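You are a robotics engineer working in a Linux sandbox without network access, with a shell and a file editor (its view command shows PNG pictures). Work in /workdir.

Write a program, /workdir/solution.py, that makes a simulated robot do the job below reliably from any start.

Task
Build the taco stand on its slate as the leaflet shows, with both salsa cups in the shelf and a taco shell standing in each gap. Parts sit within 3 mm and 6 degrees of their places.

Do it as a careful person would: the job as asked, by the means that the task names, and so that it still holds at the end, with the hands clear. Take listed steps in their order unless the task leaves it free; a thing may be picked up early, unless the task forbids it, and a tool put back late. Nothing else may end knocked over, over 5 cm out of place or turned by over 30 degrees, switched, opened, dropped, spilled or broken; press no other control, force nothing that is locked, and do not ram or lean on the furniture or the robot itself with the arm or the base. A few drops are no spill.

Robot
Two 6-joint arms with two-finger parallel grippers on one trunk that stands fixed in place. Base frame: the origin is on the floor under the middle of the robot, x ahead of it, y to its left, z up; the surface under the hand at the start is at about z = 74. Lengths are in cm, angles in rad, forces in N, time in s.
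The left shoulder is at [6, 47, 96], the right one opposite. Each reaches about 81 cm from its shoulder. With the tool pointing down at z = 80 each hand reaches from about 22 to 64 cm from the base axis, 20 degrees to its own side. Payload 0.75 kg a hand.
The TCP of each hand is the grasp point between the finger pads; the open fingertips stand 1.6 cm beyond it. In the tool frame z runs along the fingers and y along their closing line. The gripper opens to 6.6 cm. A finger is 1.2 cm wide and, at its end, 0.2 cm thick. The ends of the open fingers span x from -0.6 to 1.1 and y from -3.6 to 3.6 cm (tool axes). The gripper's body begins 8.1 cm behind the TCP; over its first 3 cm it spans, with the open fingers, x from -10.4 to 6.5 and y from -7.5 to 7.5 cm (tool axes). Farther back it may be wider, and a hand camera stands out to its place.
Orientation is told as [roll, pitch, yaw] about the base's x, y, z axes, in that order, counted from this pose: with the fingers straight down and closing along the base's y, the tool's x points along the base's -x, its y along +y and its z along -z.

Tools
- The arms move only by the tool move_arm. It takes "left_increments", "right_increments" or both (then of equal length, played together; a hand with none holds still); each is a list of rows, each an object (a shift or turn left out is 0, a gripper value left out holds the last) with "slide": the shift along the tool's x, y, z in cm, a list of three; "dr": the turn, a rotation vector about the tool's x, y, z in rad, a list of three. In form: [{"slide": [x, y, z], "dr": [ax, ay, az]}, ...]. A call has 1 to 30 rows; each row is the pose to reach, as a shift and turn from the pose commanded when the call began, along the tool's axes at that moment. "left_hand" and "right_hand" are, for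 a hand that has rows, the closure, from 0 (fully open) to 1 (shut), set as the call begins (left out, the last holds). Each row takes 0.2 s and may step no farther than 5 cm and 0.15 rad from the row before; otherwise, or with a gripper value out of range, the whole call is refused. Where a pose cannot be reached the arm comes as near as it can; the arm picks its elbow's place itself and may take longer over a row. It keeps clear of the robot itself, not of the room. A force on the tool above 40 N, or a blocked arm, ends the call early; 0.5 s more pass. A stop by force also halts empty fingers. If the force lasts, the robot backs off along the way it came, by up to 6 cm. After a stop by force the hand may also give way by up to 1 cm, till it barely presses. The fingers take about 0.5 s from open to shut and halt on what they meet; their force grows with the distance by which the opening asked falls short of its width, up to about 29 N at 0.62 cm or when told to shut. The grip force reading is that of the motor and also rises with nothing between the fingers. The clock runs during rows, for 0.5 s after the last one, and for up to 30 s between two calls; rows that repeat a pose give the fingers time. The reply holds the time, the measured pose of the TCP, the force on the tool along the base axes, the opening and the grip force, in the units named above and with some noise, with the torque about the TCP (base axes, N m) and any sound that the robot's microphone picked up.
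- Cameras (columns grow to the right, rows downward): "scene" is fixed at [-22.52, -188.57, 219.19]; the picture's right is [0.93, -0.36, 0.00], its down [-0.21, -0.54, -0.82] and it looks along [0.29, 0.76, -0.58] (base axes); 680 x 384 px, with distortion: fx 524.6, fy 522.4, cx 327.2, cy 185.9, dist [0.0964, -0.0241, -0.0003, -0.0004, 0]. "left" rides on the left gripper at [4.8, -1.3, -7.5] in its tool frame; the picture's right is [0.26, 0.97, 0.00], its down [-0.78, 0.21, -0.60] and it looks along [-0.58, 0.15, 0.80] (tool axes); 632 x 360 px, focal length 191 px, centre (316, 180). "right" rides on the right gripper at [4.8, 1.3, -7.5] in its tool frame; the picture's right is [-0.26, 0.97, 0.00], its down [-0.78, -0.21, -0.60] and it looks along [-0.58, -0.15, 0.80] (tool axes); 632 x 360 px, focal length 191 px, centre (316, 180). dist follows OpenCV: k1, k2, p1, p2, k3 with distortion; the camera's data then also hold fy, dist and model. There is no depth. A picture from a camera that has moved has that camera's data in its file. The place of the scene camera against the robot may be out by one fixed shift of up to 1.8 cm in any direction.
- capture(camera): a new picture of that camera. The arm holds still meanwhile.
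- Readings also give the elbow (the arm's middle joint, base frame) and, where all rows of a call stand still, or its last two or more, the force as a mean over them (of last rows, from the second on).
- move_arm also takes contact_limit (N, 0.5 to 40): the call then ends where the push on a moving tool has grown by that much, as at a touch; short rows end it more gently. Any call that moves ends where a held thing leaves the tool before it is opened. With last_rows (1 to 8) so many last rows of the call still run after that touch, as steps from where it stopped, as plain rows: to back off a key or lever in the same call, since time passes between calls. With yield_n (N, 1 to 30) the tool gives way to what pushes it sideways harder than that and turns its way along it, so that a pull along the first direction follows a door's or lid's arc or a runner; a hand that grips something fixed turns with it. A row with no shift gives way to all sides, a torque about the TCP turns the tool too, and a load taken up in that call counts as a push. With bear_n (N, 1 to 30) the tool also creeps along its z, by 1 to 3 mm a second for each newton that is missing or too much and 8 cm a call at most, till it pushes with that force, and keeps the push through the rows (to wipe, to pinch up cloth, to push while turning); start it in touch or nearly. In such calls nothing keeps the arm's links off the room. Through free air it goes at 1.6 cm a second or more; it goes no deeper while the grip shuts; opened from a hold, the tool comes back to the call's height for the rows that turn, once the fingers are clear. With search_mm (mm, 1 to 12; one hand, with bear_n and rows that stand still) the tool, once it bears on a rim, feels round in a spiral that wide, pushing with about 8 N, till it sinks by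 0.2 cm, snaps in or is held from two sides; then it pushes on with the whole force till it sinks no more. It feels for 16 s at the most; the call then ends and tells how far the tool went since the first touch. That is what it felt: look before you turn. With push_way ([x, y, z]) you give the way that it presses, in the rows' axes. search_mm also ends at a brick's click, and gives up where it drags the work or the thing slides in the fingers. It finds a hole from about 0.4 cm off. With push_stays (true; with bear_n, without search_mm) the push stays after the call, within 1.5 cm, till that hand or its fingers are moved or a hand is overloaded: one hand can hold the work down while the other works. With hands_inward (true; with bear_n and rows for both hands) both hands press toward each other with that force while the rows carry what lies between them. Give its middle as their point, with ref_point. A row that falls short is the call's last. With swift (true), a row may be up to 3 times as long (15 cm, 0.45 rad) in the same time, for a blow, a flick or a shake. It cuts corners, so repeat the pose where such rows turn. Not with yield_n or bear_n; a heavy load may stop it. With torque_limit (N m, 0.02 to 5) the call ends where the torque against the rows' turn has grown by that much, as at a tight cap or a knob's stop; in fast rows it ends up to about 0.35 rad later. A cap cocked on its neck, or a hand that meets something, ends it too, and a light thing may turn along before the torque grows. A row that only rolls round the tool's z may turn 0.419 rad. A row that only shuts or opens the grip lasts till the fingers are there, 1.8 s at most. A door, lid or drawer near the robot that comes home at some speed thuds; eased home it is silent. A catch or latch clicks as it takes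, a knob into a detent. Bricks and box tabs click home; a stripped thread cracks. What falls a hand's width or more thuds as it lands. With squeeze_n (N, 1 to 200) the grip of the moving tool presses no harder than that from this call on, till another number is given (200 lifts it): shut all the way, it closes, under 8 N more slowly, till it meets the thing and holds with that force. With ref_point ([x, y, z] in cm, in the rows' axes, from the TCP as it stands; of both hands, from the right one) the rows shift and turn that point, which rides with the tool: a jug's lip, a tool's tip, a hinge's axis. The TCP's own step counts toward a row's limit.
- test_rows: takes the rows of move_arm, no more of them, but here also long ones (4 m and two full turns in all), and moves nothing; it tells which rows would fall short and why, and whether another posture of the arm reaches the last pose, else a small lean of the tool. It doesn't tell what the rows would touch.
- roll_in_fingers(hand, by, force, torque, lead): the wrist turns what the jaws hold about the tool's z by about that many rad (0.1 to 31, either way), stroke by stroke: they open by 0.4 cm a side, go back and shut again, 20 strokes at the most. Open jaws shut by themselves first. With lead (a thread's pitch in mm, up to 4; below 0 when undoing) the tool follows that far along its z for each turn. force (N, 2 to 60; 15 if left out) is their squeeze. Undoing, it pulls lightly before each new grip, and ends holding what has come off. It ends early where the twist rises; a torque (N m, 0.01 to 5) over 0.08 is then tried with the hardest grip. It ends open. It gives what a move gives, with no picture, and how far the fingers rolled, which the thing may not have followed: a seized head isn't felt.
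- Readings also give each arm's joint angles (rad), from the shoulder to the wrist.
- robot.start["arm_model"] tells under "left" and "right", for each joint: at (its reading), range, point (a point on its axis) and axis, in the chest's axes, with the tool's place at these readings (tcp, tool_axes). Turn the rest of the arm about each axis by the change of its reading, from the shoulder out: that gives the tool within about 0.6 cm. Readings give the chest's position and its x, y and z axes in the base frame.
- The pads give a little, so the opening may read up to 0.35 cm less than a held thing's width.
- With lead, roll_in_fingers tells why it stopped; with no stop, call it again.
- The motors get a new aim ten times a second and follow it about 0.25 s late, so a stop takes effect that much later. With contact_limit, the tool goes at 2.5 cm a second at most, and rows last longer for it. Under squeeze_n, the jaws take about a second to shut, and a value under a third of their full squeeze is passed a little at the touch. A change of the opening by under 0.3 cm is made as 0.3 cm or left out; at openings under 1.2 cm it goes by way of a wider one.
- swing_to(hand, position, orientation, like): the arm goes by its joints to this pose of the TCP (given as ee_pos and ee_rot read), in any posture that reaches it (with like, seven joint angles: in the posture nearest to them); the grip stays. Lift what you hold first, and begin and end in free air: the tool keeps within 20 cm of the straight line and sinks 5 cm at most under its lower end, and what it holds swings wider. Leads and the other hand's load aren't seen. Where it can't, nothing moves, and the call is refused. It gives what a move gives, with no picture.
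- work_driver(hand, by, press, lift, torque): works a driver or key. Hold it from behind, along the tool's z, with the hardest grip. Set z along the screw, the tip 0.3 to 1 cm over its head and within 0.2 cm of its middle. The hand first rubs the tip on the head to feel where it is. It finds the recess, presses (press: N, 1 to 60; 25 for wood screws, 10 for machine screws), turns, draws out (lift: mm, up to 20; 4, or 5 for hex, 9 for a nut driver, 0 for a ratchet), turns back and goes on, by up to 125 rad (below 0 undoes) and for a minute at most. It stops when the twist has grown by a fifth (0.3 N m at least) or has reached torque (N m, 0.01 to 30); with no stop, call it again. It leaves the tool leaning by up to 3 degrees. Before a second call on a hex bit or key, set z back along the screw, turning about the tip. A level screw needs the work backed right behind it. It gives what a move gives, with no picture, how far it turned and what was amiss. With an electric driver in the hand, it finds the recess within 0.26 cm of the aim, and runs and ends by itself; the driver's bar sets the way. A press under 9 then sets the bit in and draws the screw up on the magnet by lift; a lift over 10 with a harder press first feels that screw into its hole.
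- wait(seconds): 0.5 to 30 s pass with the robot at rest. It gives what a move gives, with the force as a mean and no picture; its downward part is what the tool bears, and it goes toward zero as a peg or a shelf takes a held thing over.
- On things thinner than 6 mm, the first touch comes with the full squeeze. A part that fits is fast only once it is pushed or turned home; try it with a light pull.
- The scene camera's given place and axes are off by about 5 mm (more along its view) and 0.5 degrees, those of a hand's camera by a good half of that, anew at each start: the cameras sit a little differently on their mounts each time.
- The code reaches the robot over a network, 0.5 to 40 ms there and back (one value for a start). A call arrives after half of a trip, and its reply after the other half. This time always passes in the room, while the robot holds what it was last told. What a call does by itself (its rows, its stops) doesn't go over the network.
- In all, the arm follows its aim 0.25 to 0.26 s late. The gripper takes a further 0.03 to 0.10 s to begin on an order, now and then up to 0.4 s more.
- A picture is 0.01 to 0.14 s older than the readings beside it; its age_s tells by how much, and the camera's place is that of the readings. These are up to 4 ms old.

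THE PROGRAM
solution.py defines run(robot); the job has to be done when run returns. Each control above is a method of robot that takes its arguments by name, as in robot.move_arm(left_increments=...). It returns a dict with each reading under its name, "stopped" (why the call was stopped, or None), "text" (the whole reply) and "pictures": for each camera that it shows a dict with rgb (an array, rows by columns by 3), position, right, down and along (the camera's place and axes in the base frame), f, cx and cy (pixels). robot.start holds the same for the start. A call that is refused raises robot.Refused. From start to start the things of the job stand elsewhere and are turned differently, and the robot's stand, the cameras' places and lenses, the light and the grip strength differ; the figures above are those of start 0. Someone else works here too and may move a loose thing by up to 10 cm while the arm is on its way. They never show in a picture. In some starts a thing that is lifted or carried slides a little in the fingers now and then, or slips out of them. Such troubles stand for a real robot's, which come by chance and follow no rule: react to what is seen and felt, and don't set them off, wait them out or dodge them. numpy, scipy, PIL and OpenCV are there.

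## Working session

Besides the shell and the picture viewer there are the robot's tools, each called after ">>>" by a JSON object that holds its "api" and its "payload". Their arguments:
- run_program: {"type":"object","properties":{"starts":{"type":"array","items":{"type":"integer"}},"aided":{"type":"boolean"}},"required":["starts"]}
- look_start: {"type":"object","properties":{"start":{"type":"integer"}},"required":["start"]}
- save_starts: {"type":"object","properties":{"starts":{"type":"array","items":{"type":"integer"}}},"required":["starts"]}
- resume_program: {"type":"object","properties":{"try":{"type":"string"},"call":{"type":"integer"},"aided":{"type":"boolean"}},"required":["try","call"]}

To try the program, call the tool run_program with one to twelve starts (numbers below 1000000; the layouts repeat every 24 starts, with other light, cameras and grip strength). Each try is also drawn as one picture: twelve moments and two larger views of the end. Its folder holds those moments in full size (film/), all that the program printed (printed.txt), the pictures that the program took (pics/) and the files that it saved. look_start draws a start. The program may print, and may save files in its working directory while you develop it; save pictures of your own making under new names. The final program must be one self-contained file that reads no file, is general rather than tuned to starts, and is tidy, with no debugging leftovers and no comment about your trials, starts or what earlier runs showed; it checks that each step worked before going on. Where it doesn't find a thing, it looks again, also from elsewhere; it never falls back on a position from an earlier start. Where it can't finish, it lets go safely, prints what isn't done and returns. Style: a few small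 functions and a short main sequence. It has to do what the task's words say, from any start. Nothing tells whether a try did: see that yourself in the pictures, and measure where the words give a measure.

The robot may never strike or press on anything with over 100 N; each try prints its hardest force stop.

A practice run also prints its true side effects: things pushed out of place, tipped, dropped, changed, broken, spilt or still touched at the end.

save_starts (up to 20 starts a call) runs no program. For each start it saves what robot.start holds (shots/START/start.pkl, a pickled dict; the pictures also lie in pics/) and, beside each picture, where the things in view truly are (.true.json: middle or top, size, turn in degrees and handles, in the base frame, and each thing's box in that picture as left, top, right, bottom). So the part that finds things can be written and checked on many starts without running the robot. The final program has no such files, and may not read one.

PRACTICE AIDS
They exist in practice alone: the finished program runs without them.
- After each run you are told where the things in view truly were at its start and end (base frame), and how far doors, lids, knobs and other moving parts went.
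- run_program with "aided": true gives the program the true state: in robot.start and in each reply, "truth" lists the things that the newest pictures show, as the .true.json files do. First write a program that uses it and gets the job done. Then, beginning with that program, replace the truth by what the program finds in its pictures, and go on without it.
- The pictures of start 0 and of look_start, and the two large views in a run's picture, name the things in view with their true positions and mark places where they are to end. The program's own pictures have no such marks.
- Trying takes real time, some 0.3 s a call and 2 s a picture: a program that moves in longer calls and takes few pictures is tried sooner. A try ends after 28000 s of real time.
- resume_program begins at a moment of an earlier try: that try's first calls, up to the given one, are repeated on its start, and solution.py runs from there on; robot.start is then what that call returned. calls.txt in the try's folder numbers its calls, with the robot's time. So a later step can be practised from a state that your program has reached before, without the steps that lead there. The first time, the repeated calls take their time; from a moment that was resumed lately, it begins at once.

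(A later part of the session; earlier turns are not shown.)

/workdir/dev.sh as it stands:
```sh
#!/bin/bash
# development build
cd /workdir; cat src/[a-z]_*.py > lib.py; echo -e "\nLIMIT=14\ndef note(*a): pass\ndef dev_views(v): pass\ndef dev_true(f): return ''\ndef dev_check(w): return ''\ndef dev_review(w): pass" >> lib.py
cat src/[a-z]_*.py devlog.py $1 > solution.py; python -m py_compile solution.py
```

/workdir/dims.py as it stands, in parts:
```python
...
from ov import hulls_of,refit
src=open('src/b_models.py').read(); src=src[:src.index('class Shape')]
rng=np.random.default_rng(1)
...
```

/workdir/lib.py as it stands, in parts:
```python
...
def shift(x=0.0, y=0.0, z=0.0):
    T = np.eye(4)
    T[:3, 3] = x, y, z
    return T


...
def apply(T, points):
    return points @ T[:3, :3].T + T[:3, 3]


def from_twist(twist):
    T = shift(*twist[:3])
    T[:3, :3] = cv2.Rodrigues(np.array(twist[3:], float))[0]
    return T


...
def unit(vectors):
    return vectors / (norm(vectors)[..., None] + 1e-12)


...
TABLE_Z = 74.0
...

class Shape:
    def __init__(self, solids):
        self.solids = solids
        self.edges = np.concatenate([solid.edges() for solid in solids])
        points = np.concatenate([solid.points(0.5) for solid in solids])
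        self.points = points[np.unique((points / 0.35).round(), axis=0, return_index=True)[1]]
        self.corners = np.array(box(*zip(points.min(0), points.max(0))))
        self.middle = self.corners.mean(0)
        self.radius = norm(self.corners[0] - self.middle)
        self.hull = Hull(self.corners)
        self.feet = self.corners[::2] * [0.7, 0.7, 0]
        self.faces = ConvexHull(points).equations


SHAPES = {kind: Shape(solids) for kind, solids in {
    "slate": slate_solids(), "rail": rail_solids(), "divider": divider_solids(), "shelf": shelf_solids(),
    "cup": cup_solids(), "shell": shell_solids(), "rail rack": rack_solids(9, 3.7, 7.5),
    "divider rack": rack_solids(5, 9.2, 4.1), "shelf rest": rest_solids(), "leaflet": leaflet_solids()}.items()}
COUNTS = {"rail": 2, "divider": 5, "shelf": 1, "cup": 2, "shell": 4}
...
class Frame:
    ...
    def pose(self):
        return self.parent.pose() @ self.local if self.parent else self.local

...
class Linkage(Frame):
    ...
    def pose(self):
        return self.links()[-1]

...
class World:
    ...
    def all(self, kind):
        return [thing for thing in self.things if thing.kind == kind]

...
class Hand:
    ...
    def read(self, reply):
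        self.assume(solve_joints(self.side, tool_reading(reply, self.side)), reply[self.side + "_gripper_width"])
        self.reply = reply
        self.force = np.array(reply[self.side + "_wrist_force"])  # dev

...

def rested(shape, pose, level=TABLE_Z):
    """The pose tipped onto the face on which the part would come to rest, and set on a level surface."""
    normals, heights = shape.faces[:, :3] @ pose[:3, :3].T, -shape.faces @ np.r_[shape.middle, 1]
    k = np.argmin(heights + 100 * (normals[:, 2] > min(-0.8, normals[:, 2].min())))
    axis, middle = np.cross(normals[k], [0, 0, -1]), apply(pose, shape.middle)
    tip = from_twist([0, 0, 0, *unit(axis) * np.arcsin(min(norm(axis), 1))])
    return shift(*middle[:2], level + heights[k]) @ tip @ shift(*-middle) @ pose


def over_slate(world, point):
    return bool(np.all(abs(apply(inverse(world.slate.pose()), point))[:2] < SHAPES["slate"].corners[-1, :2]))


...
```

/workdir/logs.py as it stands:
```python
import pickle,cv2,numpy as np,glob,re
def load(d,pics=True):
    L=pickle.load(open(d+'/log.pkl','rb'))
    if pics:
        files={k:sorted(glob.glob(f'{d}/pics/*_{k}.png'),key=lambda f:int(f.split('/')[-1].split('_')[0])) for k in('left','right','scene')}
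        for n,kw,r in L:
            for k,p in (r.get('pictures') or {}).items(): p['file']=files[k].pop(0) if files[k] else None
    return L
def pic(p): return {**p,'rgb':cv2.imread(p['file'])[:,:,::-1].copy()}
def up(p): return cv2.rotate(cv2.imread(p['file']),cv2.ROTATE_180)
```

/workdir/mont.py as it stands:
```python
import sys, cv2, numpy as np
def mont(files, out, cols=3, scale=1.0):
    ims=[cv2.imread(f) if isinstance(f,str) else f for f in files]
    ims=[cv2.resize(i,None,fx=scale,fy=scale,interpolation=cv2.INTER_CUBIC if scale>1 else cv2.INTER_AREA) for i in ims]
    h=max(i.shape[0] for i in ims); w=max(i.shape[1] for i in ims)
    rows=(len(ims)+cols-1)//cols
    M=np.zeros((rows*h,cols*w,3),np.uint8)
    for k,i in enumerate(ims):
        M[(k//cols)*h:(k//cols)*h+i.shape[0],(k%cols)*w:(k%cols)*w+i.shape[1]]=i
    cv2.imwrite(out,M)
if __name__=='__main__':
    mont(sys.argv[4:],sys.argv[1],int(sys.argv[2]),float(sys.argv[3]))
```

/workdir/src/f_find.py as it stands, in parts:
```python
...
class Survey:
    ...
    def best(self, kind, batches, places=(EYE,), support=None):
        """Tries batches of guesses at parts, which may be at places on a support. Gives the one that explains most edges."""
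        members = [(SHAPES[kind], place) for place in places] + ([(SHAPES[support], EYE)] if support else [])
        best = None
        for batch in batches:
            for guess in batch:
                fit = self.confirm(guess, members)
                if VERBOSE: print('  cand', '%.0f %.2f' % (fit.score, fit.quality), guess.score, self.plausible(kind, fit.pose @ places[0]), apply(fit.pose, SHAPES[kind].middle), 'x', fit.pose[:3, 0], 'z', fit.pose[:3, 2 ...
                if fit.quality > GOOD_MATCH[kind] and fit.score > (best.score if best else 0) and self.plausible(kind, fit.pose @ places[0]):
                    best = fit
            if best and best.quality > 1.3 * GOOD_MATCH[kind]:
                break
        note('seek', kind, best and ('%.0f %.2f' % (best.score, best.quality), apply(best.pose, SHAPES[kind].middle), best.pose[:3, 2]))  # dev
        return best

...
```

```bash
cd /workdir && cat src/i_skills.py src/z_main.py
```

```text
# ---------------------------------------------------------------- looking

SURVEY = {"left": [((38, 8, 104), (50, 4)), ((31, 10, 106), (27, 8)), ((34, 26, 108), (26, 26)),
                   ((38, 26, 107), (42, 26)), ((44, 28, 107), (56, 28))],
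          "right": [((38, -12, 105), (50, -8)), ((34, -14, 108), (27, -14)), ((34, -46, 108), (26, -46)),
                    ((40, -44, 107), (42, -44)), ((48, -52, 107), (57, -52)), ((47, -26, 107), (59, -26))]}
GENTLE_SQUEEZE = 12
PINCH_DOUBT = spread(0.15, 0.03, 0.15, 0.5, 2, 0.5)
SPAN_DOUBT = spread(0.15, 0.06, 0.15, 2, 2, 2)
SLIP_DOUBT = spread(0.25, 0.02, 0.25, 0.3, 3, 0.3)
NUDGE_DOUBT = spread(0.25, 0.25, 0.02, 0.3, 0.3, 2)


def tour(hand, stops):
    """Pictures from several stops, each an eye point and a point on the table."""
    views = []
    for eye, target in stops:
        hand.travel(hand.within_reach(hand.aimed(eye, (*target, TABLE_Z))))
        views.append(hand.photograph())
        views[-1].find_fingers()
    hand.travel(hand.home)
    return views


def look(hands, things):
    views = [hand.photograph() for hand in hands]
    for view in views:
        view.hand.tool.loosen(PLAY_DOUBT)
        view.settle()
        view.study(things)
    note('look', *(f"| {v.hand.side[0]} " + ' '.join(f'{t.kind[:3]}{m.quality:.2f}/{m.count}' for t, m in v.matches.items() if m) for v in views))  # dev
    dev_views(views)  # dev
    return views


def watch_load(hand, eyes, things=(), slip=0.15):
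    """Measures anew how the part sits in the jaws. Gives the views, or None where they do not show it."""
    if not hand.spans(hand.grasp):
        raise Trouble(f"the {hand.load.kind} is gone from the {hand.side} hand")
    for doubt in (slip * SLIP_DOUBT, 4 * SLIP_DOUBT + SPAN_DOUBT, 25 * SLIP_DOUBT):
        hand.load.loosen(doubt, hand.tool.pose())
        views = look(eyes, [*things, hand.load])
        if any(view.shows(hand.load) for view in views):
            return views
        if len(eyes) == 1 and not things:
            return None
    raise Trouble(f"the {hand.load.kind} is not seen in the {hand.side} hand")


def neighbours(part):
    return [thing for thing in part.world.without(part)
            if thing.kind != "leaflet" and norm(thing.middle() - part.middle()) < 10 + thing.shape.radius]


# ---------------------------------------------------------------- handling

def shut_on(hand, part, grasp):
    """Shuts the jaws, which centre the part between them."""
    off = to_twist(inverse(approach_of(part.pose(), grasp)) @ hand.tool.pose())
    hand.grasp = grasp._replace(tipping=0)
    hand.grip(0, GENTLE_SQUEEZE if part.kind in FREE_STANDING and grasp.width > 1 else 200)
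    note('shut', part.kind, hand.side, 'off', off[:3], off[3:] / DEG, 'width', hand.opening, 'F', hand.force)  # dev
    if not hand.spans(grasp):
        raise Trouble(f"the jaws did not shut on the {part.kind}")
    part.reset(hand.tool, inverse(grasp.pose @ from_twist(off * [1, 0, 1, 0, 1, 0])), np.zeros((6, 6)))
    part.loosen(SPAN_DOUBT if grasp.width > 1 else PINCH_DOUBT, hand.tool.pose())
    hand.load = part


def pick_up(hold):
    hand, part = hold.hand, hold.part
    hand.other.travel(hand.other.home)
    hand.travel(hand.within_reach(backed(approach_of(part.pose(), hold.grasp), 8)))
    part.unsettle(NUDGE_DOUBT)
    for distance in (4, 0):
        if not look([hand], neighbours(part) + [part])[0].shows(part):
            hand.world.forget(part)
            raise Trouble(f"the {part.kind} is not where it was")
        if distance:
            hand.grip(gap_for(hold.grasp))
        hand.settle(backed(approach_of(part.pose(), hold.grasp), distance), 0.25)
    shut_on(hand, part, hold.grasp)
    hand.glide([hand.within_reach(shift(z=3) @ hand.tool.pose())], 0.7)
    watch_load(hand, [hand], slip=1)
    back_off(hand)


def hand_over(hold, meeting):
    taker, giver, part = hold.hand, hold.hand.other, hold.hand.other.load
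    giver.travel(meeting @ inverse(part.local))
    taker.travel(part.pose() @ hold.grasp.pose @ shift(z=-8))
    watch_load(giver, [giver, taker], slip=1)
    taker.grip(gap_for(hold.grasp))
    taker.settle(part.pose() @ hold.grasp.pose @ shift(z=-4), 0.25)
    watch_load(giver, [giver, taker], slip=0.05)
    taker.settle(part.pose() @ hold.grasp.pose, 0.2)
    shut_on(taker, part, hold.grasp)
    giver.load = None
    giver.grip(gap_for(giver.grasp))
    giver.glide([giver.tool.pose() @ shift(z=-6)])
    watch_load(taker, [taker, giver], slip=1)
    go_home(giver)


def go_home(hand):
    hand.travel(hand.home)
    if not hand.load and hand.opening < FULL_OPENING - 0.3:
        hand.grip(FULL_OPENING)


def back_off(hand):
    """Leaves whatever the hand is at, by the freest of the straight ways."""
    room, tool = hand.room(), hand.tool.pose()
    if not hand.load and hand.grasp and hand.opening < gap_for(hand.grasp, 0.5):
        hand.grip(max(gap_for(hand.grasp, 0.9), hand.opening + 0.9))
    if room.clearance(hand.bulk()) < 2:
        ways = [shift(z=5) @ tool] if hand.load else [backed(tool, 5), tool @ shift(z=-5), shift(z=5) @ tool]
        hand.glide([max(map(hand.within_reach, ways), key=lambda way: sum(
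            room.clearance(hand.bulk(hand.solve(blend(tool, way, share))), 0.8) for share in (0.3, 0.6, 1)))], 0.7)


def put_down(hand):
    """Leaves the held part on a free spot of the table, standing if the arm can do that."""
    part, room = hand.load, Room(hand.world.without(hand.load))
    taken = cKDTree(np.concatenate(room.clouds)[:, :2])
    for lie in (EYE, UPRIGHT, inverse(UPRIGHT), turn("x", np.pi)):
        poses = [rested(part.shape, shift(x, y, TABLE_Z) @ turn("z", yaw) @ lie @ shift(*-part.shape.middle))
                 for x, y, yaw in product((30, 37, 44), range(-48, 40, 6), np.arange(0, 360, 45) * DEG)]
        poses = [pose for pose in poses if taken.query(apply(pose, part.shape.points[::10])[:, :2])[0].min() > 2.5]
        if holds := holds_of(part, poses, [hand.present_grasp()], room, 0.9, [hand]):
            pose = min(holds, key=lambda hold: hold.cost).pose
            hand.travel(shift(z=3) @ pose @ inverse(part.local))
            watch_load(hand, [hand])
            hand.glide([pose @ inverse(part.local)], 0.4)
            return let_go(hand, None)
    raise Trouble(f"there is no room to put the {part.kind} down")


def let_go(hand, support):
    part, hand.load = hand.load, None
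    part.attach(support, spread(0.1, 0.1, 0.15, 1.5, 1, 1))
    hand.grip(gap_for(hand.grasp, 0.9))
    hand.glide([hand.within_reach(backed(hand.tool.pose(), 4))], 0.8)


# ---------------------------------------------------------------- setting a part in

Stage = namedtuple("Stage", "level floor aside sweeps")
HOVER = {"rail": 1.3, "divider": 3.1, "shelf": 1.3, "cup": 4.0, "shell": 0.8}
# A divider goes down a little aside, so that the rails' slots take it first, and then slides onto its notches.
# Cups and shells stop short of the ground, which would drag them off the middle.
ALONG, ACROSS = np.eye(3)[:2]
STAGES = {"rail": [Stage(0.1, -0.25, 0, [ACROSS, ALONG])], "shelf": [Stage(0.1, -0.25, 0, [ALONG, 0.6 * ACROSS])],
          "divider": [Stage(SLOT_DEPTH + 0.22, SLOT_DEPTH - 0.13, 0.45, [ACROSS]), Stage(0.1, -0.25, 0, [ALONG])],
          "cup": [Stage(0.55, 0.3, 0, [0.5 * ALONG, 0.5 * ACROSS])], "shell": [Stage(0.55, 0.3, 0, [])]}
LETTING_HEIGHT = 0.22


class Fitting:
    """Brings a held part into its seat on the slate."""

    def __init__(self, hand, seat, place):
        self.hand, self.part, self.seat, self.slate = hand, hand.load, seat, hand.world.slate
        self.local, self.stand = inverse(self.slate.pose()) @ place, stand_of(hand.world)
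        self.feet, self.eyes = self.part.shape.feet, [hand]

    def place(self):
        return self.slate.pose() @ self.local

    def tool_for(self, x=0.0, y=0.0, z=0.0):
        return self.place() @ shift(x, y, z) @ inverse(self.part.local)

    def offset(self):
        return inverse(self.place()) @ self.part.pose()

    def height(self):
        return self.offset()[2, 3]

    def watch(self, slip):
        views = watch_load(self.hand, self.eyes, self.stand, slip)
        note('  off', self.offset()[:3, 3], to_twist(self.offset())[3:] / DEG, dev_true(self))  # dev
        if not any(view.shows(thing) for view in views for thing in self.stand if thing.kind != "rail"):
            raise Trouble("the stand is not where it was")

    def arrive(self):
        """Holds the part over its seat, with the other hand's camera looking on from the side."""
        hand, hover = self.hand, HOVER[self.part.kind]
        hand.travel(hand.within_reach(self.tool_for(z=hover + 3)))
        heights = (0, hover) if self.part.kind in FREE_STANDING else (hover, 0)
        tools = [self.tool_for(z=z) for z in (*heights, hover + 3)] + [backed(self.tool_for(), 6)]
        if (pose := watching_pose(hand.other, self.part, self.place(), self.stand, tools)) is not None:
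            hand.other.travel(pose)
            self.eyes = [hand.other, hand]
        self.watch(1)
        hulls = hand.hulls(hand.solve(self.tool_for()), gap_for(hand.grasp, 0.9))
        if hand.strain(self.tool_for(), -0.03) == np.inf or Room(hand.world.without(self.part)).clearance(hulls) < -0.15:
            raise Trouble(f"the {self.part.kind} has slid too far in the jaws")

    def line_up(self):
        aim = np.array([STAGES[self.part.kind][0].aside, 0, HOVER[self.part.kind]])
        for _ in range(3):
            self.hand.glide([self.tool_for(*aim)], 0.6)
            self.watch(0.03)
            if norm((apply(self.offset(), self.feet) - self.feet - aim)[:, :2]).max() < 0.22:
                return

    def nudged(self, joints, offset):
        return self.hand.nudged(joints, apply(self.place(), self.feet), self.place()[:3, :3] @ offset)

    def press(self, aim, sweeps):
        """Bears down toward the aim and sweeps from side to side, so that the part finds its way."""
        joints = self.hand.solve(self.tool_for(*aim))
        path = [joints] + [self.nudged(joints, sweep * side) for sweep in sweeps for side in (-1, 1, 0)]
        self.hand.follow(path, 0.12 if sweeps else 0.25, free=False)
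        note('  press', aim, 'w %.2f' % (norm(sweeps[0]) if sweeps else 0), self.offset()[:3, 3], to_twist(self.offset())[3:] / DEG, 'F', self.hand.force)  # dev

    def sink(self, stage):
        """Lowers the part step by step to the level of a stage. It feels about where it stalls, and keeps to the way found."""
        stalls, aim, lead, height = 0, np.array([stage.aside, 0.0]), 0, self.height()
        while height > stage.level + 0.12 * bool(stalls) and stalls < 4:
            step = 0.45 if stalls else max(0.65, 0.3 * height)
            sweeps = [(0.05 + 0.15 * stalls) * sweep for sweep in stage.sweeps if stalls]
            self.press(np.r_[aim + lead, max(height - step, stage.floor)], sweeps)
            stalls, height = stalls + 1 if height - self.height() < 0.25 else 0, self.height()
            if sweeps and not stalls:
                aim += stage.sweeps[0][:2] * (self.offset()[:2, 3] - aim)
            lead = np.clip(lead + 0.5 * np.clip(aim - self.offset()[:2, 3], -0.3, 0.3), -0.5, 0.5)
        return stalls < 4

    def centre(self):
        """Brings a part that no slot guides to the middle of its seat, just off the ground."""
        for _ in range(6):
            error = [0, 0, LETTING_HEIGHT] - self.offset()[:3, 3]
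            error[2] *= abs(error[2]) > 0.1
            if norm(error) < 0.05 or norm(error) > 0.8:
                return
            self.hand.follow([self.nudged(self.hand.joints, error)], 0.2)
            note('  centre', error, '->', self.offset()[:3, 3], to_twist(self.offset())[3:] / DEG)  # dev

    def lower(self):
        all(self.sink(stage) for stage in STAGES[self.part.kind])
        self.hand.ease()
        self.watch(0.3)
        if self.part.kind in FREE_STANDING:
            self.centre()
            self.watch(0.03)
            self.centre()
        return sits(self.part, self.seat, 0.25)

    def fit(self):
        self.arrive()
        for _ in range(4):
            self.line_up()
            if self.lower():
                break
        else:
            raise Trouble(f"the {self.part.kind} does not go in")
        let_go(self.hand, self.slate)
        if self.part.kind in FREE_STANDING:
            landed = self.local @ from_twist(to_twist(self.offset()) * [1, 1, 0, 0, 0, 1])
            self.part.reset(self.slate, landed, spread(0.15, 0.15, 0.03, 0.5, 0.5, 1))
        self.slate.loosen(spread(0.05, 0.05, 0, 0, 0, 0.15))
        views = look(self.eyes, self.stand + [self.part])
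        note('SET', self.part.kind, self.offset()[:3, 3], to_twist(self.offset())[3:] / DEG, dev_true(self))  # dev
        if not any(view.shows(self.part) for view in views):
            raise Trouble(f"the {self.part.kind} did not stay in its place")
        go_home(self.hand)


# ---------------------------------------------------------------- the job

TOUR_OFFSETS = [(0, 0, 0), (3, -5, -2), (-3, 5, 1)]
PATIENCE = 6


def free_hands(world):
    return [hand for hand in world.hands if not hand.load]


def loose_parts(world):
    """The parts that lie or stand about, or stand free in their seats."""
    return [thing for thing in world.without(*(hand.load for hand in world.hands))
            if thing.kind in COUNTS and (thing.kind in FREE_STANDING or not thing.seat)]


def withdraw(world):
    """Takes both hands home, wherever a step broke off. A part that is still held stays in the hand."""
    for hand in sorted(world.hands, key=lambda hand: hand.load is not None):
        hand.ease()
        if hand.load and not hand.spans(hand.grasp):
            world.forget(hand.load)
            hand.load = None
        back_off(hand)
    for hand in sorted(world.hands, key=lambda hand: (hand.load is not None, -distance_between(hand.tool.pose(), hand.home))):
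        go_home(hand)


def take_stock(world, views):
    """Brings the world up to date with these views."""
    for part in loose_parts(world):
        part.unsettle(NUDGE_DOUBT)
    survey = Survey(views)
    find_slate(survey)
    if not world.all("leaflet"):
        find_leaflet(survey)
    for thing in loose_parts(world) + [rack for rack in world.things if rack.kind in STOCK]:
        if not survey.shows(thing) and not world.riders(thing):
            world.forget(thing)
    find_parts(survey)
    for part in loose_parts(world):
        play, part.seat = 0.38 if part.seat else 0.28, None
        for seat in open_seats(world):
            if seat.kind == part.kind and sits(part, seat, play):
                record(part, seat)
    note('STOCK missing', missing(world), 'open', len(open_seats(world)), dev_check(world))  # dev


def survey_table(world, setbacks):
    """Looks the table over, and again from other places while a part is missing."""
    views = []
    for offset in np.roll(TOUR_OFFSETS, -setbacks, 0):
        for hand in free_hands(world):
            views += tour(hand, [(eye + offset, target) for eye, target in SURVEY[hand.side]])
        take_stock(world, views)
        if not missing(world):
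            return


def candidates(world, kind):
    """The parts to choose from: the one in hand, else those that lie on the stand, else all of the kind."""
    parts = [part for part in world.all(kind) if not part.seat]
    strays = [part for part in parts if over_slate(world, part.middle())]
    if not parts:
        raise Trouble(f"a {kind} is not to be found")
    return [hand.load for hand in world.hands if hand.load] or strays or parts


def install(world, seat, shuffle):
    """Takes a part to its seat. One that ends up off the middle is set anew."""
    for play in (0.17, 0.22, 0.28):
        route = plan(candidates(world, seat.kind), world.slate.pose() @ seat.local, shuffle)
        note('PLAN', seat.kind, route[0][0].part.middle(), *('%s %.1f tilt %d w %.1f%s' % (h.hand.side, h.cost, np.degrees(np.arccos(-h.grasp.pose[2, 2])), h.grasp.width, ' meet' * (m is not None)) for h, m in route))  # dev
        for hold, meeting in route:
            if meeting is not None:
                hand_over(hold, meeting)
            elif not hold.hand.load:
                pick_up(hold)
        part = hold.hand.load
        Fitting(hold.hand, seat, hold.pose).fit()
        if sits(part, seat, play):
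            note('DONE', part.kind)  # dev
            return record(part, seat)
    raise Trouble(f"the {seat.kind} does not sit right")


def review(world):
    """Looks the finished stand over from close by."""
    views, slate = [], world.slate.pose()
    withdraw(world)
    for hand, way in zip(world.hands, (-1, 1)):
        views += tour(hand, [(apply(slate, np.array(eye) * [way, 1, 1]), apply(slate, np.array([way * x, 0, 0]))[:2])
                             for eye, x in (((4, -14, 26), 3), ((20, -10, 26), 7))])
    take_stock(world, views)
    dev_review(world)  # dev
    if open_seats(world):
        raise Trouble("a part has not stayed in its place")


def build(world, setbacks):
    """Goes on with the job from whatever state it is in. After setbacks it tries other holds."""
    random = np.random.default_rng(setbacks)

    def shuffle(holds):
        return [hold._replace(cost=hold.cost + max(setbacks - 1, 0) * random.random()) for hold in holds]
    withdraw(world)
    survey_table(world, setbacks)
    for hand in world.hands:
        if hand.load and setbacks % 3 == 0:
            put_down(hand)
    held = [hand.load.kind for hand in world.hands if hand.load]
    for seat in sorted(open_seats(world), key=lambda seat: seat.kind not in held):
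        if len(SEATS) - len(open_seats(world)) >= LIMIT: return  # dev
        install(world, seat, shuffle)
        setbacks = 0
    review(world)


def give_up(world):
    try:
        withdraw(world)
        for hand in world.hands:
            if hand.load:
                put_down(hand)
                go_home(hand)
    except Trouble as trouble:
        print("Stopped where it is:", trouble)
    print("Not done:", ", ".join(seat.kind for seat in open_seats(world)) or "the last check")


def run(robot):
    world = World()
    for side in ("left", "right"):
        Hand(robot, world, side)
    setbacks, fewest_open = 0, len(SEATS)
    while setbacks <= PATIENCE:
        try:
            build(world, setbacks)
            return print("The taco stand is built.")
        except Trouble as trouble:
            print("Setback:", trouble)
            note('TROUBLE', trouble)  # dev
        setbacks = 1 if len(open_seats(world)) < fewest_open else setbacks + 1
        fewest_open = min(fewest_open, len(open_seats(world)))
    give_up(world)
```

```bash
cd /workdir && cat devlog.py inject.py fd.py wr.py t17.py rp.py
```

```text
# ================= development wrapper (not part of the final program)
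import pickle, time, traceback
LIMIT = 14
class Recorder:
    def __init__(s, robot):
        s.robot, s.Refused, s.log, s.t0, s.notes, s.views = robot, robot.Refused, [], time.time(), [], []
        s.start = s.last = robot.start; s.truth = robot.start.get('truth'); s.log.append(('start', {}, s.pack(robot.start))); s.now = 0; s.shots = 0; s.fresh = []
    def pack(s, r):
        r = dict(r)
        if r.get('pictures'):
            r['pictures'] = {k: {**p, 'rgb': None} for k, p in r['pictures'].items()}
        return r
    def __getattr__(s, name):
        def call(**kw):
            r = getattr(s.robot, name)(**kw); s.log.append((name, kw, s.pack(r)))
            if r.get('truth'): s.truth = r['truth']
            s.now = r.get('time_s', s.now)
            if name != 'capture': s.last = r; s.fresh = []
            else: s.fresh = s.fresh + (r.get('truth') or [])
            if r.get('stopped'): note('STOPPED', r['stopped'])
            if 'heard' in r.get('text', ''): note('SOUND', [l for l in r['text'].split('\n') if 'heard' in l])
            return r
        return call
REC = None
OFFLINE = False
KIND = {'slate base': 'slate', 'slotted rail': 'rail', 'green divider': 'divider', 'red cup shelf': 'shelf', 'salsa cup': 'cup', 'taco shell': 'shell'}
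def note(*a):
    line = ('[%d %.0fs] ' % (len(REC.log) - 1, REC.now) if REC else '') + ' '.join(' '.join(map(str, a)).split(' '))
    line = line.replace('  ', ' ').replace('  ', ' ').replace('[ ', '[')
    if REC: REC.notes.append(line)
    if OFFLINE or not REC: print(line)
def dev_views(views):
    for k, v in enumerate(views):
        REC.views.append((len(REC.log) - len(views) + k, v.camera, [(t.kind, t.pose(), v.matches[t] and v.matches[t].quality) for t in v.matches], [(h.tool.pose(), h.opening) for h in v.world.hands]))
def dev_true(f):
    S = [t for t in REC.fresh if t['name'] == 'slate base']; P = [t for t in REC.fresh if KIND.get(t['name']) == f.part.kind]
    if not S or not P: return ''
    T = shift(*S[0]['centre'][:2], 74) @ turn('z', S[0]['yaw'] * DEG); T = T @ turn('z', np.pi * (T[1, 0] > 0)) @ f.local
    mid = apply(f.offset(), f.part.shape.middle)
    t = min(P, key=lambda t: norm(apply(inverse(T), np.array(t['centre'])) - mid)); p = apply(inverse(T), np.array(t['centre']))
    return 'TRUE %s err %s tilt %s' % (p - f.part.shape.middle, mid - p, t['tilt'])
def dev_check(world):
    T = {(t['name'], tuple(t['centre'])) for n, kw, r in REC.log for t in r.get('truth') or []}; out = []
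    for t in world.things:
        c = [norm(apply(t.pose(), t.shape.middle) - p) for n, p in T if KIND.get(n) == t.kind]
        if c: out.append((round(float(min(c)), 1), t.kind))
    return max(out, default='')
_run = run
def run(robot):
    global REC
    np.set_printoptions(precision=2, suppress=True, linewidth=200)
    REC = Recorder(robot)
    try: _run(REC)
    except Exception: print(traceback.format_exc().strip().split('\n')[-1][:200]); note(traceback.format_exc())
    print('calls', len(REC.log), 'wall %.0f sim %.0f' % (time.time() - REC.t0, REC.now), 'done', sum('DONE' in n for n in REC.notes))
    if not OFFLINE:
        with open('log.pkl', 'wb') as f: pickle.dump(REC.log, f)
        with open('views.pkl', 'wb') as f: pickle.dump(REC.views, f)
        with open('notes.txt', 'w') as f: f.write('\n'.join(REC.notes) + '\n')
def dev_review(world):
    T = {}
    for n, kw, r in REC.log[-14:]:
        for t in r.get('truth') or []: T[(t['name'], tuple(t['centre']))] = t
    S = [t for t in T.values() if t['name'] == 'slate base']
    if not S: return
    P = shift(*S[0]['centre'][:2], 74) @ turn('z', S[0]['yaw'] * DEG); P = P @ turn('z', np.pi * (P[1, 0] > 0)); out = []
    for seat in SEATS:
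        mid = apply(seat.local, SHAPES[seat.kind].middle); c = [apply(inverse(P), np.array(t['centre'])) - mid for t in T.values() if KIND.get(t['name']) == seat.kind]
        est = [apply(inverse(world.slate.pose()), t.middle()) - mid for t in world.things if t.seat is seat]
        out.append('%s%.2f/%.2f' % (seat.kind[0], min(map(norm, c), default=9), norm(est[0]) if est else 9))
    note('REVIEW true/est', *out); print(*[o.split('/')[0] for o in out])

# ---- dev: drop injection
INJ = dict(rng=None, at=None, n=0, kinds={})
_send, _shut = Hand.send, shut_on
def shut_on(hand, part, grasp):
    _shut(hand, part, grasp)
    if INJ['rng'] is None: INJ['rng'] = np.random.default_rng(int(abs(hash(tuple(np.round(REC.start['left_wrist_force'] + REC.start['right_wrist_force'], 1).tolist()))) % 10**9))
    r = INJ['rng']; INJ['at'] = None
    chance = dict(rail=.22, divider=.12, shelf=.3, cup=.3, shell=.2)[part.kind]
    if INJ['n'] < 4 and not INJ['kinds'].get(part.kind) and r.random() < chance:
        INJ['at'] = r.choice([r.uniform(2, 8), r.uniform(8, 22), r.uniform(15, 40)]); INJ['way'] = 0
def send(self, commands, **options):
    if self.load is None or INJ['at'] is None or options: return _send(self, commands, **options)
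    P = np.array([link_frames(self.side, c)[-1][:3, 3] for c in [self.command] + list(commands)])
    way = INJ['way'] + np.cumsum(norm(np.diff(P, axis=0))); k = int(np.searchsorted(way, INJ['at']))
    if k >= len(commands): INJ['way'] = way[-1]; return _send(self, commands)
    INJ['at'] = None; INJ['n'] += 1; INJ['kinds'][self.load.kind] = 1
    if k: _send(self, commands[:k])
    note('INJECT', self.load.kind, self.side, self.load.middle())
    _send(self, (list(commands[k:k + 3]) + [commands[-1]] * 3)[:3], **{self.side + '_hand': float(max(0, 1 - (self.opening + 2.0) / 6.6))})
    self.grip(0, 12)
    raise Trouble('injected drop')
Hand.send = send
"""finder on all drop tours: python fd.py run..."""
from wr import *
import io,contextlib
for d in sys.argv[1:]:
    N=[(int(l[1:].split()[0]),l) for l in open('runs/'+d+'/notes.txt') if re.match(r'\[\d',l)]; armed=0
    for k,l in N:
        if 'INJECT' in l or 'left the tool' in l: armed=1; kind=l.split()[3] if 'INJECT' in l else kind
        elif ' PLAN ' in l: kind=l.split()[3]
        if ' STOCK ' in l and armed:
            armed=0; t0=time.time()
            with contextlib.redirect_stdout(io.StringIO()): w,V,TT=world_at(d,k)
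            out=[]
            for t in w.all(kind):
                if t.seat: continue
                key=min((q for q in TT if q[0]==kind),key=lambda q:norm(t.middle()-q[1:])); e=t.middle()-key[1:]; tilt=np.degrees(np.arccos(t.pose()[2,2]))
                if TT[key]['tilt']>2 or tilt>2 or norm(e)>.7: out.append('e %s tilt %.0f/%d yaw %.0f/%.0f'%(e,tilt,TT[key]['tilt'],np.degrees(np.arctan2(t.pose()[1,0],t.pose()[0,0])),TT[key]['yaw']))
            print(d[-3:],k,kind,missing(w),'%.0fs'%(time.time()-t0),*out,flush=True)
"""world at a late tour of a run"""
from rp import *
import re,lib
def world_at(d,call=None):
    d='runs/'+d; L=logs.load(d); w,V,TT=replay(d,L=L); lib.note=lambda *a:0; take_stock(w,V)
    N=[(int(l[1:].split()[0]),l) for l in open(d+'/notes.txt') if re.match(r'\[\d',l)]
    stocks=[k for k,l in N if ' STOCK ' in l and (call is None or k<=call)]; end=stocks[-1]
    done=sum(' DONE ' in l for k,l in N if k<end)
    caps=[i for i,(n,kw,r) in enumerate(L[:end+1]) if n=='capture'][-11:]
    w,V,TT=replay(d,caps[0]-1,11,w,L)
    for h in w.hands: h.read(L[end][2])
    S=Survey(V)
    for t in loose_parts(w):
        if not S.shows(t): w.things.remove(t)
    for seat in SEATS[:done]: t=Thing(w,seat.kind,w.slate,seat.local,spread(.1,.1,.05,.5,.5,.5)); t.seat=seat
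    for k in COUNTS:
        while len(w.all(k))>COUNTS[k]: w.things.remove(w.all(k)[0])
    lib.note=note; take_stock(w,V); return w,V,TT
if __name__=='__main__':
    for a in sys.argv[1:]:
        d,*c=a.split(':'); w,V,TT=world_at(d,int(c[0]) if c else None); print(a,missing(w),errors(w,TT)[:2])
        pickle.dump(([(t.kind,t.pose(),t.seat and [s is t.seat for s in SEATS].index(True)) for t in w.things],w.hands[0].robot.start,{k:v for k,v in TT.items()}),open('tmp/w_%s.pkl'%a.replace(':','_'),'wb'))
"""planner on pickled worlds"""
from rp import *
import lib
def load(name):
    things,start,TT=pickle.load(open('tmp/w_%s.pkl'%name,'rb')); r=type('R',(),{})(); r.start=start; w=World(); H=[Hand(r,w,s) for s in('left','right')]
    for h in H: h.assume(h.solve(h.home),6.6)
    for k,T,seat in things:
        t=Thing(w,k,None,T,np.zeros((6,6))); t.seat=None if seat is None else SEATS[seat]
        if k=='slate': w.slate=t
    return w
def desc(h):
    T=(EYE if h.pose is None else h.pose)@h.grasp.pose; return '%s%.0f w%.1f/%.1f'%(h.hand.side[0],np.degrees(np.arccos(-T[2,2])),h.grasp.width,h.cost)
if __name__=='__main__':
    for name in sys.argv[1:]:
        w=load(name); seat=open_seats(w)[0]
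        for part in w.all(seat.kind):
            if part.seat or (part.pose()[2,2]>.995 and len(candidates(w,seat.kind))>1): continue
            picks=holds_of(part,[part.pose()],GRASPS[part.kind],Room(w.without(part)),1.4,w.hands); t0=time.time()
            print(name,part.kind,part.middle(),part.pose()[:3,2],len(picks),'picks',[desc(h) for h in sorted(picks,key=lambda h:h.cost)[:4]])
            try: print('   route',[desc(h) for h,m in plan([part],w.slate.pose()@seat.local,lambda h:h)],'%.0fs'%(time.time()-t0))
            except Trouble as e: print('   ',e,'%.0fs'%(time.time()-t0))
"""recorded tours of new runs -> world with views"""
from lib import *
import logs,glob,pickle,time,sys
from mont import mont
np.set_printoptions(precision=2,suppress=True,linewidth=200)
KIND={'slate base':'slate','slotted rail':'rail','green divider':'divider','red cup shelf':'shelf','salsa cup':'cup','taco shell':'shell'}
def replay(d,first=0,n=11,w=None,L=None):
    L=L or logs.load(d); R=type('R',(),{})(); R.start=L[0][2]
    if w is None: w=World(); [Hand(R,w,s) for s in('left','right')]
    H={h.side:h for h in w.hands}; V=[]; TT={}
    for name,kw,r in L[max(first,1):]:
        if name=='capture':
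            V.append(View(H[kw['camera']],logs.pic(r['pictures'][kw['camera']])))
            if first==0: V[-1].find_fingers()
            for t in r.get('truth') or []:
                if t['name'] in KIND: TT[(KIND[t['name']],*t['centre'])]=t
            if len(V)==n: break
        else:
            for h in H.values(): h.read(r)
    return w,V,TT
def draw(v,things=None,scale=1.0):
    im=cv2.resize(v.rgb[:,:,::-1].astype(np.uint8),None,fx=scale,fy=scale,interpolation=cv2.INTER_CUBIC)
    B=[t.body() for t in v.world.things]
    for t in things or v.world.things:
        e=visible_edges(v.camera,[t.body()],B,v.hulls); m=v.matches.get(t)
        for u in e.pixels: cv2.circle(im,tuple(int(x) for x in np.round(((u+.5)*scale-.5)*8)),5,(255,0,255) if m and m.quality>GOOD_MATCH[t.kind] else (0,255,255),-1,cv2.LINE_AA,3)
    return cv2.rotate(im,cv2.ROTATE_180)
def errors(w,TT):
    out=[]
    for k in TT:
        c=[norm(apply(t.pose(),t.shape.middle)-k[1:]) for t in w.all(k[0])]; out.append((round(min(c,default=99),1),k))
    return sorted(out)[::-1]
if __name__=='__main__':
    for d in sys.argv[1:]:
        w,V,TT=replay(d); t0=time.time(); take_stock(w,V); L=w.all('leaflet')[0]
        print(d,missing(w),[(e,k[0]) for e,k in errors(w,TT)[:2]],'leaflet',L.middle(),'t %.0f'%(time.time()-t0),flush=True)
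```

```bash
cd /workdir && export OMP_NUM_THREADS=1 && python - <<'E'
import re
p='src/f_find.py'; s=open(p).read()
a=s.index('def rested('); b=s.index('def over_slate')
s=s[:a]+'''def rested(shape, pose, level=TABLE_Z):
    """The pose tipped onto the face on which the part would come to rest, and set on a level surface."""
    normals = shape.rests[:, :3] @ pose[:3, :3].T
    angles, heights = np.arccos(np.clip(-normals[:, 2], -1, 1)), shape.rests[:, 3]
    k, middle = np.argmin(heights + 1.5 * angles), apply(pose, shape.middle)
    tip = from_twist([0, 0, 0, *unit(np.cross(normals[k], [0, 0, -1])) * angles[k]])
    return shift(*middle[:2], level + heights[k]) @ tip @ shift(*-middle) @ pose


'''+s[b:]
open(p,'w').write(s)
p='src/b_models.py'; s=open(p).read()
s=s.replace('''        self.faces = ConvexHull(points).equations
''','''        faces = ConvexHull(points - self.middle).equations * [1, 1, 1, -1]
        self.rests = faces[np.all(faces[:, :3] * faces[:, 3:] @ faces[:, :3].T < faces[:, 3] + 1e-3, 1)]
''')
s=s.replace('''class Shape:
''','''class Shape:
    """A body of several solids. Its rests are the faces that it can lie on, each a normal and a distance from the middle."""

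''')
open(p,'w').write(s)
E
./dev.sh; python - <<'E'
from lib import *
np.set_printoptions(precision=2,suppress=True,linewidth=200)
for k in COUNTS: print(k,np.unique(SHAPES[k].rests.round(2),axis=0).tolist()[:40])
E
grep -n "INJECT" runs/019_start{123,127,128,129,133,132}/notes.txt; cat t16.py
```

```text
rail [[-1.0, 0.0, 0.0, 14.0], [-0.03, 0.0, 1.0, 1.77], [0.0, -1.0, 0.0, 0.4], [-0.0, -0.0, -1.0, 2.1], [-0.0, 1.0, -0.0, 0.4], [1.0, 0.0, -0.0, 14.0]]
divider [[-0.07, -0.0, 1.0, 3.39], [-0.0, -1.0, 0.0, 0.3], [0.0, 0.0, -1.0, 3.4], [-0.0, 1.0, -0.0, 0.3], [0.07, -0.0, 1.0, 3.39]]
shelf [[-1.0, 0.0, 0.0, 8.0], [0.0, -1.0, 0.0, 2.8], [-0.0, -0.0, -1.0, 0.4], [0.0, 0.0, 1.0, 0.4], [0.0, 1.0, 0.0, 2.8], [1.0, 0.0, 0.0, 8.0]]
cup [[-0.98, -0.13, -0.13, 1.89], [-0.98, 0.13, -0.13, 1.89], [-0.92, -0.38, -0.13, 1.89], [-0.92, 0.38, -0.13, 1.89], [-0.79, -0.6, -0.13, 1.89], [-0.79, 0.6, -0.13, 1.89], [-0.6, -0.79, -0.13, 1.89], [-0.6, 0.79, -0.13, 1.89], [-0.38, -0.92, -0.13, 1.89], [-0.38, 0.92, -0.13, 1.89], [-0.13, -0.98, -0.13, 1.89], [-0.13, 0.98, -0.13, 1.89], [0.0, 0.0, -1.0, 2.54], [-0.0, 0.0, 1.0, 2.54], [0.13, -0.98, -0.13, 1.89], [0.13, 0.98, -0.13, 1.89], [0.38, -0.92, -0.13, 1.89], [0.38, 0.92, -0.13, 1.89], [0.6, -0.79, -0.13, 1.89], [0.6, 0.79, -0.13, 1.89], [0.79, -0.6, -0.13, 1.89], [0.79, 0.6, -0.13, 1.89], [0.92, -0.38, -0.13, 1.89], [0.92, 0.38, -0.13, 1.89], [0.98, -0.13, -0.13, 1.89], [0.98, 0.13, -0.13, 1.89]]
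shell [[-0.07, -0.0, 1.0, 3.07], [-0.0, -0.99, -0.13, 1.29], [-0.0, -0.0, -1.0, 3.08], [0.0, 0.99, -0.13, 1.29], [0.07, -0.0, 1.0, 3.07]]
runs/019_start123/notes.txt:17:[42 83s] INJECT rail right [43.28 -1.52 83.22]
runs/019_start123/notes.txt:84:[197 357s] INJECT divider left [58.71 31.82 79.07]
runs/019_start123/notes.txt:181:[405 724s] INJECT shelf left [36.69 26.36 78.65]
runs/019_start123/notes.txt:212:[493 888s] INJECT cup right [45.49 -37.08 79.56]
runs/019_start127/notes.txt:163:[305 560s] INJECT shelf left [27.16 21.47 78.65]
runs/019_start128/notes.txt:17:[39 76s] INJECT rail left [28.42 -0.53 83.57]
runs/019_start128/notes.txt:167:[319 553s] INJECT shelf left [26.39 34.99 87.64]
runs/019_start128/notes.txt:243:[464 801s] INJECT shell right [40.1 -32.43 88.25]
runs/019_start129/notes.txt:172:[319 554s] INJECT shelf left [42.19 28.78 77.2 ]
runs/019_start133/notes.txt:33:[68 123s] INJECT rail right [24.12 0.46 79.99]
runs/019_start133/notes.txt:187:[380 650s] INJECT shelf right [35.26 -7.55 91.26]
runs/019_start133/notes.txt:259:[523 901s] INJECT shell right [32.37 -6.94 81.47]
runs/019_start132/notes.txt:35:[71 124s] INJECT rail right [34.18 -1.73 77.1 ]
runs/019_start132/notes.txt:186:[396 696s] INJECT shelf right [38.87 -10.4 92.02]
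from wr import *
d,kind,call,x,y=sys.argv[1:6]
w,V,TT=world_at(d,int(call))
for t in w.all(kind):
    if norm(t.middle()[:2]-[float(x),float(y)])<float(sys.argv[6]): w.things.remove(t)
print([(k,t['yaw'],t['tilt']) for k,t in TT.items() if k[0]==kind])
lib.VERBOSE=True; take_stock(w,V)
for t in w.all(kind): print(t.middle(),t.pose()[:3,2])
```

```bash
cd /workdir && export OMP_NUM_THREADS=1 && grep -n "STOCK" runs/019_start127/notes.txt | head -4; grep -n "STOCK" runs/019_start133/notes.txt | head; (python t16.py 019_start127 shelf 340 27 21 15 | tail -42) 
```

```text
11:[28 45s] STOCK missing [] open 14 (0.4, 'shell')
167:[335 613s] STOCK missing [] open 7 (0.4, 'shell')
354:[641 1115s] STOCK missing [] open 0 (0.2, 'shell')
11:[28 46s] STOCK missing [] open 14 (0.7, 'shell')
36:[99 174s] STOCK missing [] open 13 (0.6, 'shell')
190:[410 701s] STOCK missing [] open 7 (0.6, 'shell')
262:[554 951s] STOCK missing [] open 4 (0.6, 'shell')
390:[780 1314s] STOCK missing [] open 0 (0.6, 'slate')
[(('shelf', 26.9, 21.1, 75.6), -24.0, 0)]
  cand 293 0.62 1 False [27.23 21.1  74.37] x [ 0.42  0.91 -0.  ] z [-0.  0.  1.]
  cand 76 0.32 1 False [29.08 25.12 74.39] x [0.42 0.91 0.  ] z [-0.  0.  1.]
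  cand 78 0.33 1 False [25.33 16.9  74.39] x [-0.43 -0.9   0.  ] z [-0.  0.  1.]
  cand 297 0.62 1 False [26.84 21.07 74.38] x [ 0.32  0.95 -0.  ] z [-0.  0.  1.]
  cand 300 0.62 1 False [27.5  20.9  74.37] x [-0.34 -0.94  0.  ] z [-0.  0.  1.]
  cand 77 0.33 1 False [25.11 16.6  74.39] x [ 0.45  0.9  -0.  ] z [-0.  0.  1.]
  cand 70 0.31 1 False [29.38 25.52 74.39] x [-0.45 -0.9  -0.  ] z [-0.  0.  1.]
  cand 298 0.62 1 False [27.52 21.22 74.37] x [-0.48 -0.88  0.  ] z [-0.  0.  1.]
  cand 295 0.62 1 False [27.12 21.38 74.37] x [ 0.49  0.87 -0.  ] z [-0.  0.  1.]
  cand 71 0.33 1 False [25.73 16.84 74.39] x [-0.33 -0.94  0.  ] z [-0.  0.  1.]
  cand -134 0.06 1.1 True [ 50.38 -13.73  78.55] x [1.   0.01 0.  ] z [-0.  0.  1.]
  cand 316 0.68 1.1 True [27.01 21.63 74.44] x [0.42 0.91 0.  ] z [ 0.  0. -1.]
  cand 316 0.67 1.1 True [27.01 21.63 74.44] x [0.42 0.91 0.  ] z [-0. -0.  1.]
  cand 315 0.68 1.1 True [27.01 21.62 74.44] x [-0.42 -0.91 -0.  ] z [-0. -0.  1.]
  cand 312 0.67 1.1 True [27.01 21.62 74.44] x [-0.42 -0.91 -0.  ] z [ 0.  0. -1.]
  cand 314 0.67 1.1 True [27.01 21.63 74.44] x [0.42 0.91 0.  ] z [ 0.  0. -1.]
  cand 316 0.67 1.1 True [27.01 21.62 74.44] x [0.42 0.91 0.  ] z [-0. -0.  1.]
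  cand 316 0.68 1.1 True [27.01 21.63 74.44] x [-0.42 -0.91 -0.  ] z [-0. -0.  1.]
  cand 312 0.67 1.1 True [27.01 21.62 74.44] x [-0.42 -0.91 -0.  ] z [ 0.  0. -1.]
  cand 314 0.68 1.1 True [27.01 21.63 74.44] x [0.42 0.91 0.  ] z [ 0.  0. -1.]
  cand 312 0.67 1.1 True [27.   21.63 74.44] x [0.42 0.91 0.  ] z [-0. -0.  1.]
  cand 315 0.67 1.1 True [27.01 21.63 74.44] x [-0.42 -0.91 -0.  ] z [-0. -0.  1.]
  cand 313 0.67 1.1 True [27.01 21.62 74.44] x [-0.42 -0.91 -0.  ] z [ 0.  0. -1.]
[26.94 21.64 74.51] [-0. -0.  1.]
```

```bash
cd /workdir && export OMP_NUM_THREADS=1 && sed -i 's/self.plausible(kind, fit.pose @ places\[0\])/self.plausible(support or kind, fit.pose)/g' src/f_find.py && ./dev.sh && (python fd.py 019_start12{2,3,4,5,6,7} > tmp/fd1.txt 2>&1 & python fd.py 019_start12{8,9} 019_start13{0,1,2,3} > tmp/fd2.txt 2>&1; wait); cat tmp/fd1.txt tmp/fd2.txt
```

```text
122 112 rail [] 21s
122 413 divider [] 22s e [ 0.39 -0.08 -0.05] tilt 90/90 yaw -47/-48
122 450 divider [] 21s e [ 0.34 -0.22 -0.07] tilt 96/95 yaw -40/-40
122 488 divider [] 19s e [-0.12 -0.98 -1.56] tilt 90/90 yaw -61/-30
123 73 rail [] 19s e [ 0.41 -0.01  0.01] tilt 3/0 yaw -85/-85 e [ 0.54 -0.15  0.  ] tilt 90/90 yaw -82/-82
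123 216 divider [] 14s e [ 0.79 -0.15  0.02] tilt 0/0 yaw -35/-34 e [ 0.75 -0.13  0.02] tilt 0/0 yaw -35/-34 e [ 0.84 -0.13  0.01] tilt 0/0 yaw -35/-34 e [ 0.82 -0.24 -0.01] tilt 1/0 yaw -35/-34
123 435 shelf [] 13s e [ 0.74  0.04 -0.  ] tilt 1/0 yaw -116/-25
123 524 cup [] 13s
124 68 rail [] 13s
124 478 cup [] 13s
124 670 shell [] 14s
125 374 cup [] 15s
126 163 divider [] 15s e [ 0.69 -0.24  0.01] tilt 0/0 yaw 16/15 e [ 0.66 -0.24  0.01] tilt 0/0 yaw 15/15 e [ 0.71 -0.23  0.01] tilt 1/0 yaw 14/15
126 238 divider [] 17s e [ 0.31 -0.39 -0.51] tilt 90/90 yaw -153/-152
127 335 shelf [] 12s
128 70 rail [] 13s
128 349 shelf [] 14s e [ 0.92 -0.12 -0.04] tilt 0/0 yaw 92/3
128 495 shell [] 30s e [ 0.52 -0.54 -0.  ] tilt 83/83 yaw 12/-77 e [-0.32  0.16 -0.01] tilt 83/84 yaw -43/-117
129 349 shelf [] 16s
130 72 rail [] 18s e [0.79 0.1  0.  ] tilt 3/0 yaw -103/-104 e [ 0.74  0.35 -0.01] tilt 0/0 yaw -89/-89
130 316 divider ['divider'] 26s
130 644 shell [] 14s e [ 1.01  0.34 -0.03] tilt 0/0 yaw 176/-94 e [ 1.11  0.28 -0.03] tilt 0/0 yaw 0/-90
131 103 rail [] 16s e [0.21 0.19 0.01] tilt 90/90 yaw -91/-91
132 102 rail [] 13s
132 426 shelf [] 17s e [ 0.28  0.32 -0.36] tilt 0/7 yaw 22/-68
133 99 rail [] 13s e [0.17 0.07 0.02] tilt 2/0 yaw -87/-87
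133 410 shelf [] 16s
133 554 shell [] 13s
```

```bash
cd /workdir && export OMP_NUM_THREADS=1 && grep -n "INJECT\|STOCK\|seek div" runs/019_start130/notes.txt | head -12; (python t16.py 019_start130 divider 316 0 0 1 | tail -22) & (python rp.py runs/018_start* > tmp/rp.txt 2>&1); wait; cat tmp/rp.txt | grep -v "^seek\|^STOCK\|^shows"
```

```text
3:[28 45s] seek divider 1 458 0.56 [49.25 38.19 73.9 ]
11:[28 45s] STOCK missing [] open 14 (1.2, 'shell')
17:[41 80s] INJECT rail left [47.61 3.46 81.73]
20:[72 132s] STOCK missing [] open 14 (1.3, 'shell')
146:[285 507s] INJECT divider left [51.58 30.05 87.47]
148:[316 556s] seek divider 1 177 0.71 [55.98 26.4 77.81]
149:[316 556s] STOCK missing [] open 8 (1.2, 'shell')
332:[613 1071s] INJECT shell right [56.63 -22.87 79.12]
336:[644 1124s] STOCK missing [] open 2 (1.2, 'shell')
391:[735 1277s] STOCK missing [] open 0 (0.9, 'cup')
  cand -24 0.16 1.1 True [56.   26.65 74.3 ] x [ 0.78 -0.62 -0.  ] z [-0.62 -0.78  0.  ]
  cand 13 0.27 1 True [56.28 26.42 77.65] x [ 0.74 -0.67 -0.08] z [-0.3  -0.44  0.85]
  cand -35 0.13 1.1 True [56.07 26.34 74.3 ] x [-0.97 -0.26  0.  ] z [-0.26  0.97 -0.  ]
  cand 36 0.33 1 False [56.29 26.73 77.74] x [-0.62  0.07  0.78] z [-0.49  0.74 -0.46]
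  cand -45 0.11 1.1 True [56.07 26.34 74.3 ] x [-0.97 -0.26  0.  ] z [ 0.26 -0.97  0.  ]
  cand 25 0.30 1 False [56.75 25.65 78.52] x [-0.72  0.21  0.66] z [ 0.31 -0.76  0.57]
  cand -45 0.11 1.1 True [56.07 26.34 74.3 ] x [ 0.97  0.26 -0.  ] z [ 0.26 -0.97  0.  ]
  cand 26 0.30 1 False [56.71 25.63 78.62] x [ 0.71 -0.19 -0.67] z [ 0.33 -0.76  0.56]
  cand -38 0.12 1.1 True [56.07 26.34 74.3 ] x [ 0.97  0.26 -0.  ] z [-0.26  0.97 -0.  ]
  cand 28 0.32 1 False [55.92 26.55 77.53] x [ 0.58 -0.03 -0.81] z [-0.51  0.77 -0.39]
  cand -21 0.16 1.1 True [56.03 26.66 74.3 ] x [-0.79  0.61  0.  ] z [-0.61 -0.79  0.  ]
  cand 30 0.34 1 False [56.47 26.37 76.25] x [-0.74  0.67  0.05] z [-0.33 -0.42  0.85]
  cand -15 0.19 1.1 True [58.15 28.74 74.3 ] x [-0.74  0.67  0.  ] z [ 0.67  0.74 -0.  ]
  cand 15 0.26 1 True [56.65 26.45 77.  ] x [-0.73  0.67 -0.09] z [ 0.41  0.33 -0.85]
  cand 5 0.23 1.1 True [58.3  28.81 74.3 ] x [ 0.73 -0.68 -0.  ] z [ 0.68  0.73 -0.  ]
  cand 16 0.26 1 True [56.65 26.47 76.96] x [ 0.74 -0.67  0.09] z [ 0.41  0.33 -0.85]
  cand -25 0.16 1.1 True [56.03 26.66 74.3 ] x [ 0.79 -0.61 -0.  ] z [-0.61 -0.79  0.  ]
  cand 13 0.27 1 True [56.32 26.44 77.53] x [ 0.74 -0.67 -0.07] z [-0.31 -0.43  0.85]
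[46.99 17.07 79.04] [ 0.   -0.01  1.  ]
[47.24 12.48 79.06] [ 0.01 -0.01  1.  ]
[47.47  7.9  79.03] [ 0.   -0.01  1.  ]
[47.74  3.33 79.01] [ 0. -0.  1.]
runs/018_start102 [] [(np.float64(0.7), 'shell'), (np.float64(0.6), 'slate')] leaflet [78.54 -0.66 87.11] t 10
runs/018_start104 [] [(np.float64(1.0), 'divider'), (np.float64(1.0), 'divider')] leaflet [73.43 -5.99 87.09] t 9
runs/018_start109 [] [(np.float64(0.8), 'shell'), (np.float64(0.8), 'shell')] leaflet [76.03 -2.49 87.11] t 9
runs/018_start121 [] [(np.float64(1.4), 'shell'), (np.float64(1.2), 'shell')] leaflet [82.97 18.16 87.1 ] t 8
runs/018_start90 [] [(np.float64(0.7), 'shell'), (np.float64(0.6), 'shell')] leaflet [74.94 -7.15 87.11] t 9
runs/018_start91 [] [(np.float64(0.7), 'divider'), (np.float64(0.7), 'divider')] leaflet [ 83.09 -15.15  87.11] t 12
runs/018_start93 [] [(np.float64(0.4), 'shelf'), (np.float64(0.4), 'divider')] leaflet [73.93 17.07 87.1 ] t 9
runs/018_start94 [] [(np.float64(0.2), 'shell'), (np.float64(0.2), 'shell')] leaflet [87.5  11.36 87.11] t 9
runs/018_start95 [] [(np.float64(0.4), 'shell'), (np.float64(0.4), 'shell')] leaflet [79.54 -7.61 87.11] t 9
runs/018_start96 [] [(np.float64(0.5), 'shell'), (np.float64(0.4), 'shell')] leaflet [75.53 -9.31 87.1 ] t 9
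runs/018_start97 [] [(np.float64(1.4), 'shell'), (np.float64(1.2), 'shell')] leaflet [83.   18.1  87.11] t 12
runs/018_start99 [] [(np.float64(0.9), 'divider'), (np.float64(0.8), 'divider')] leaflet [ 77.   -11.74  87.11] t 10
```

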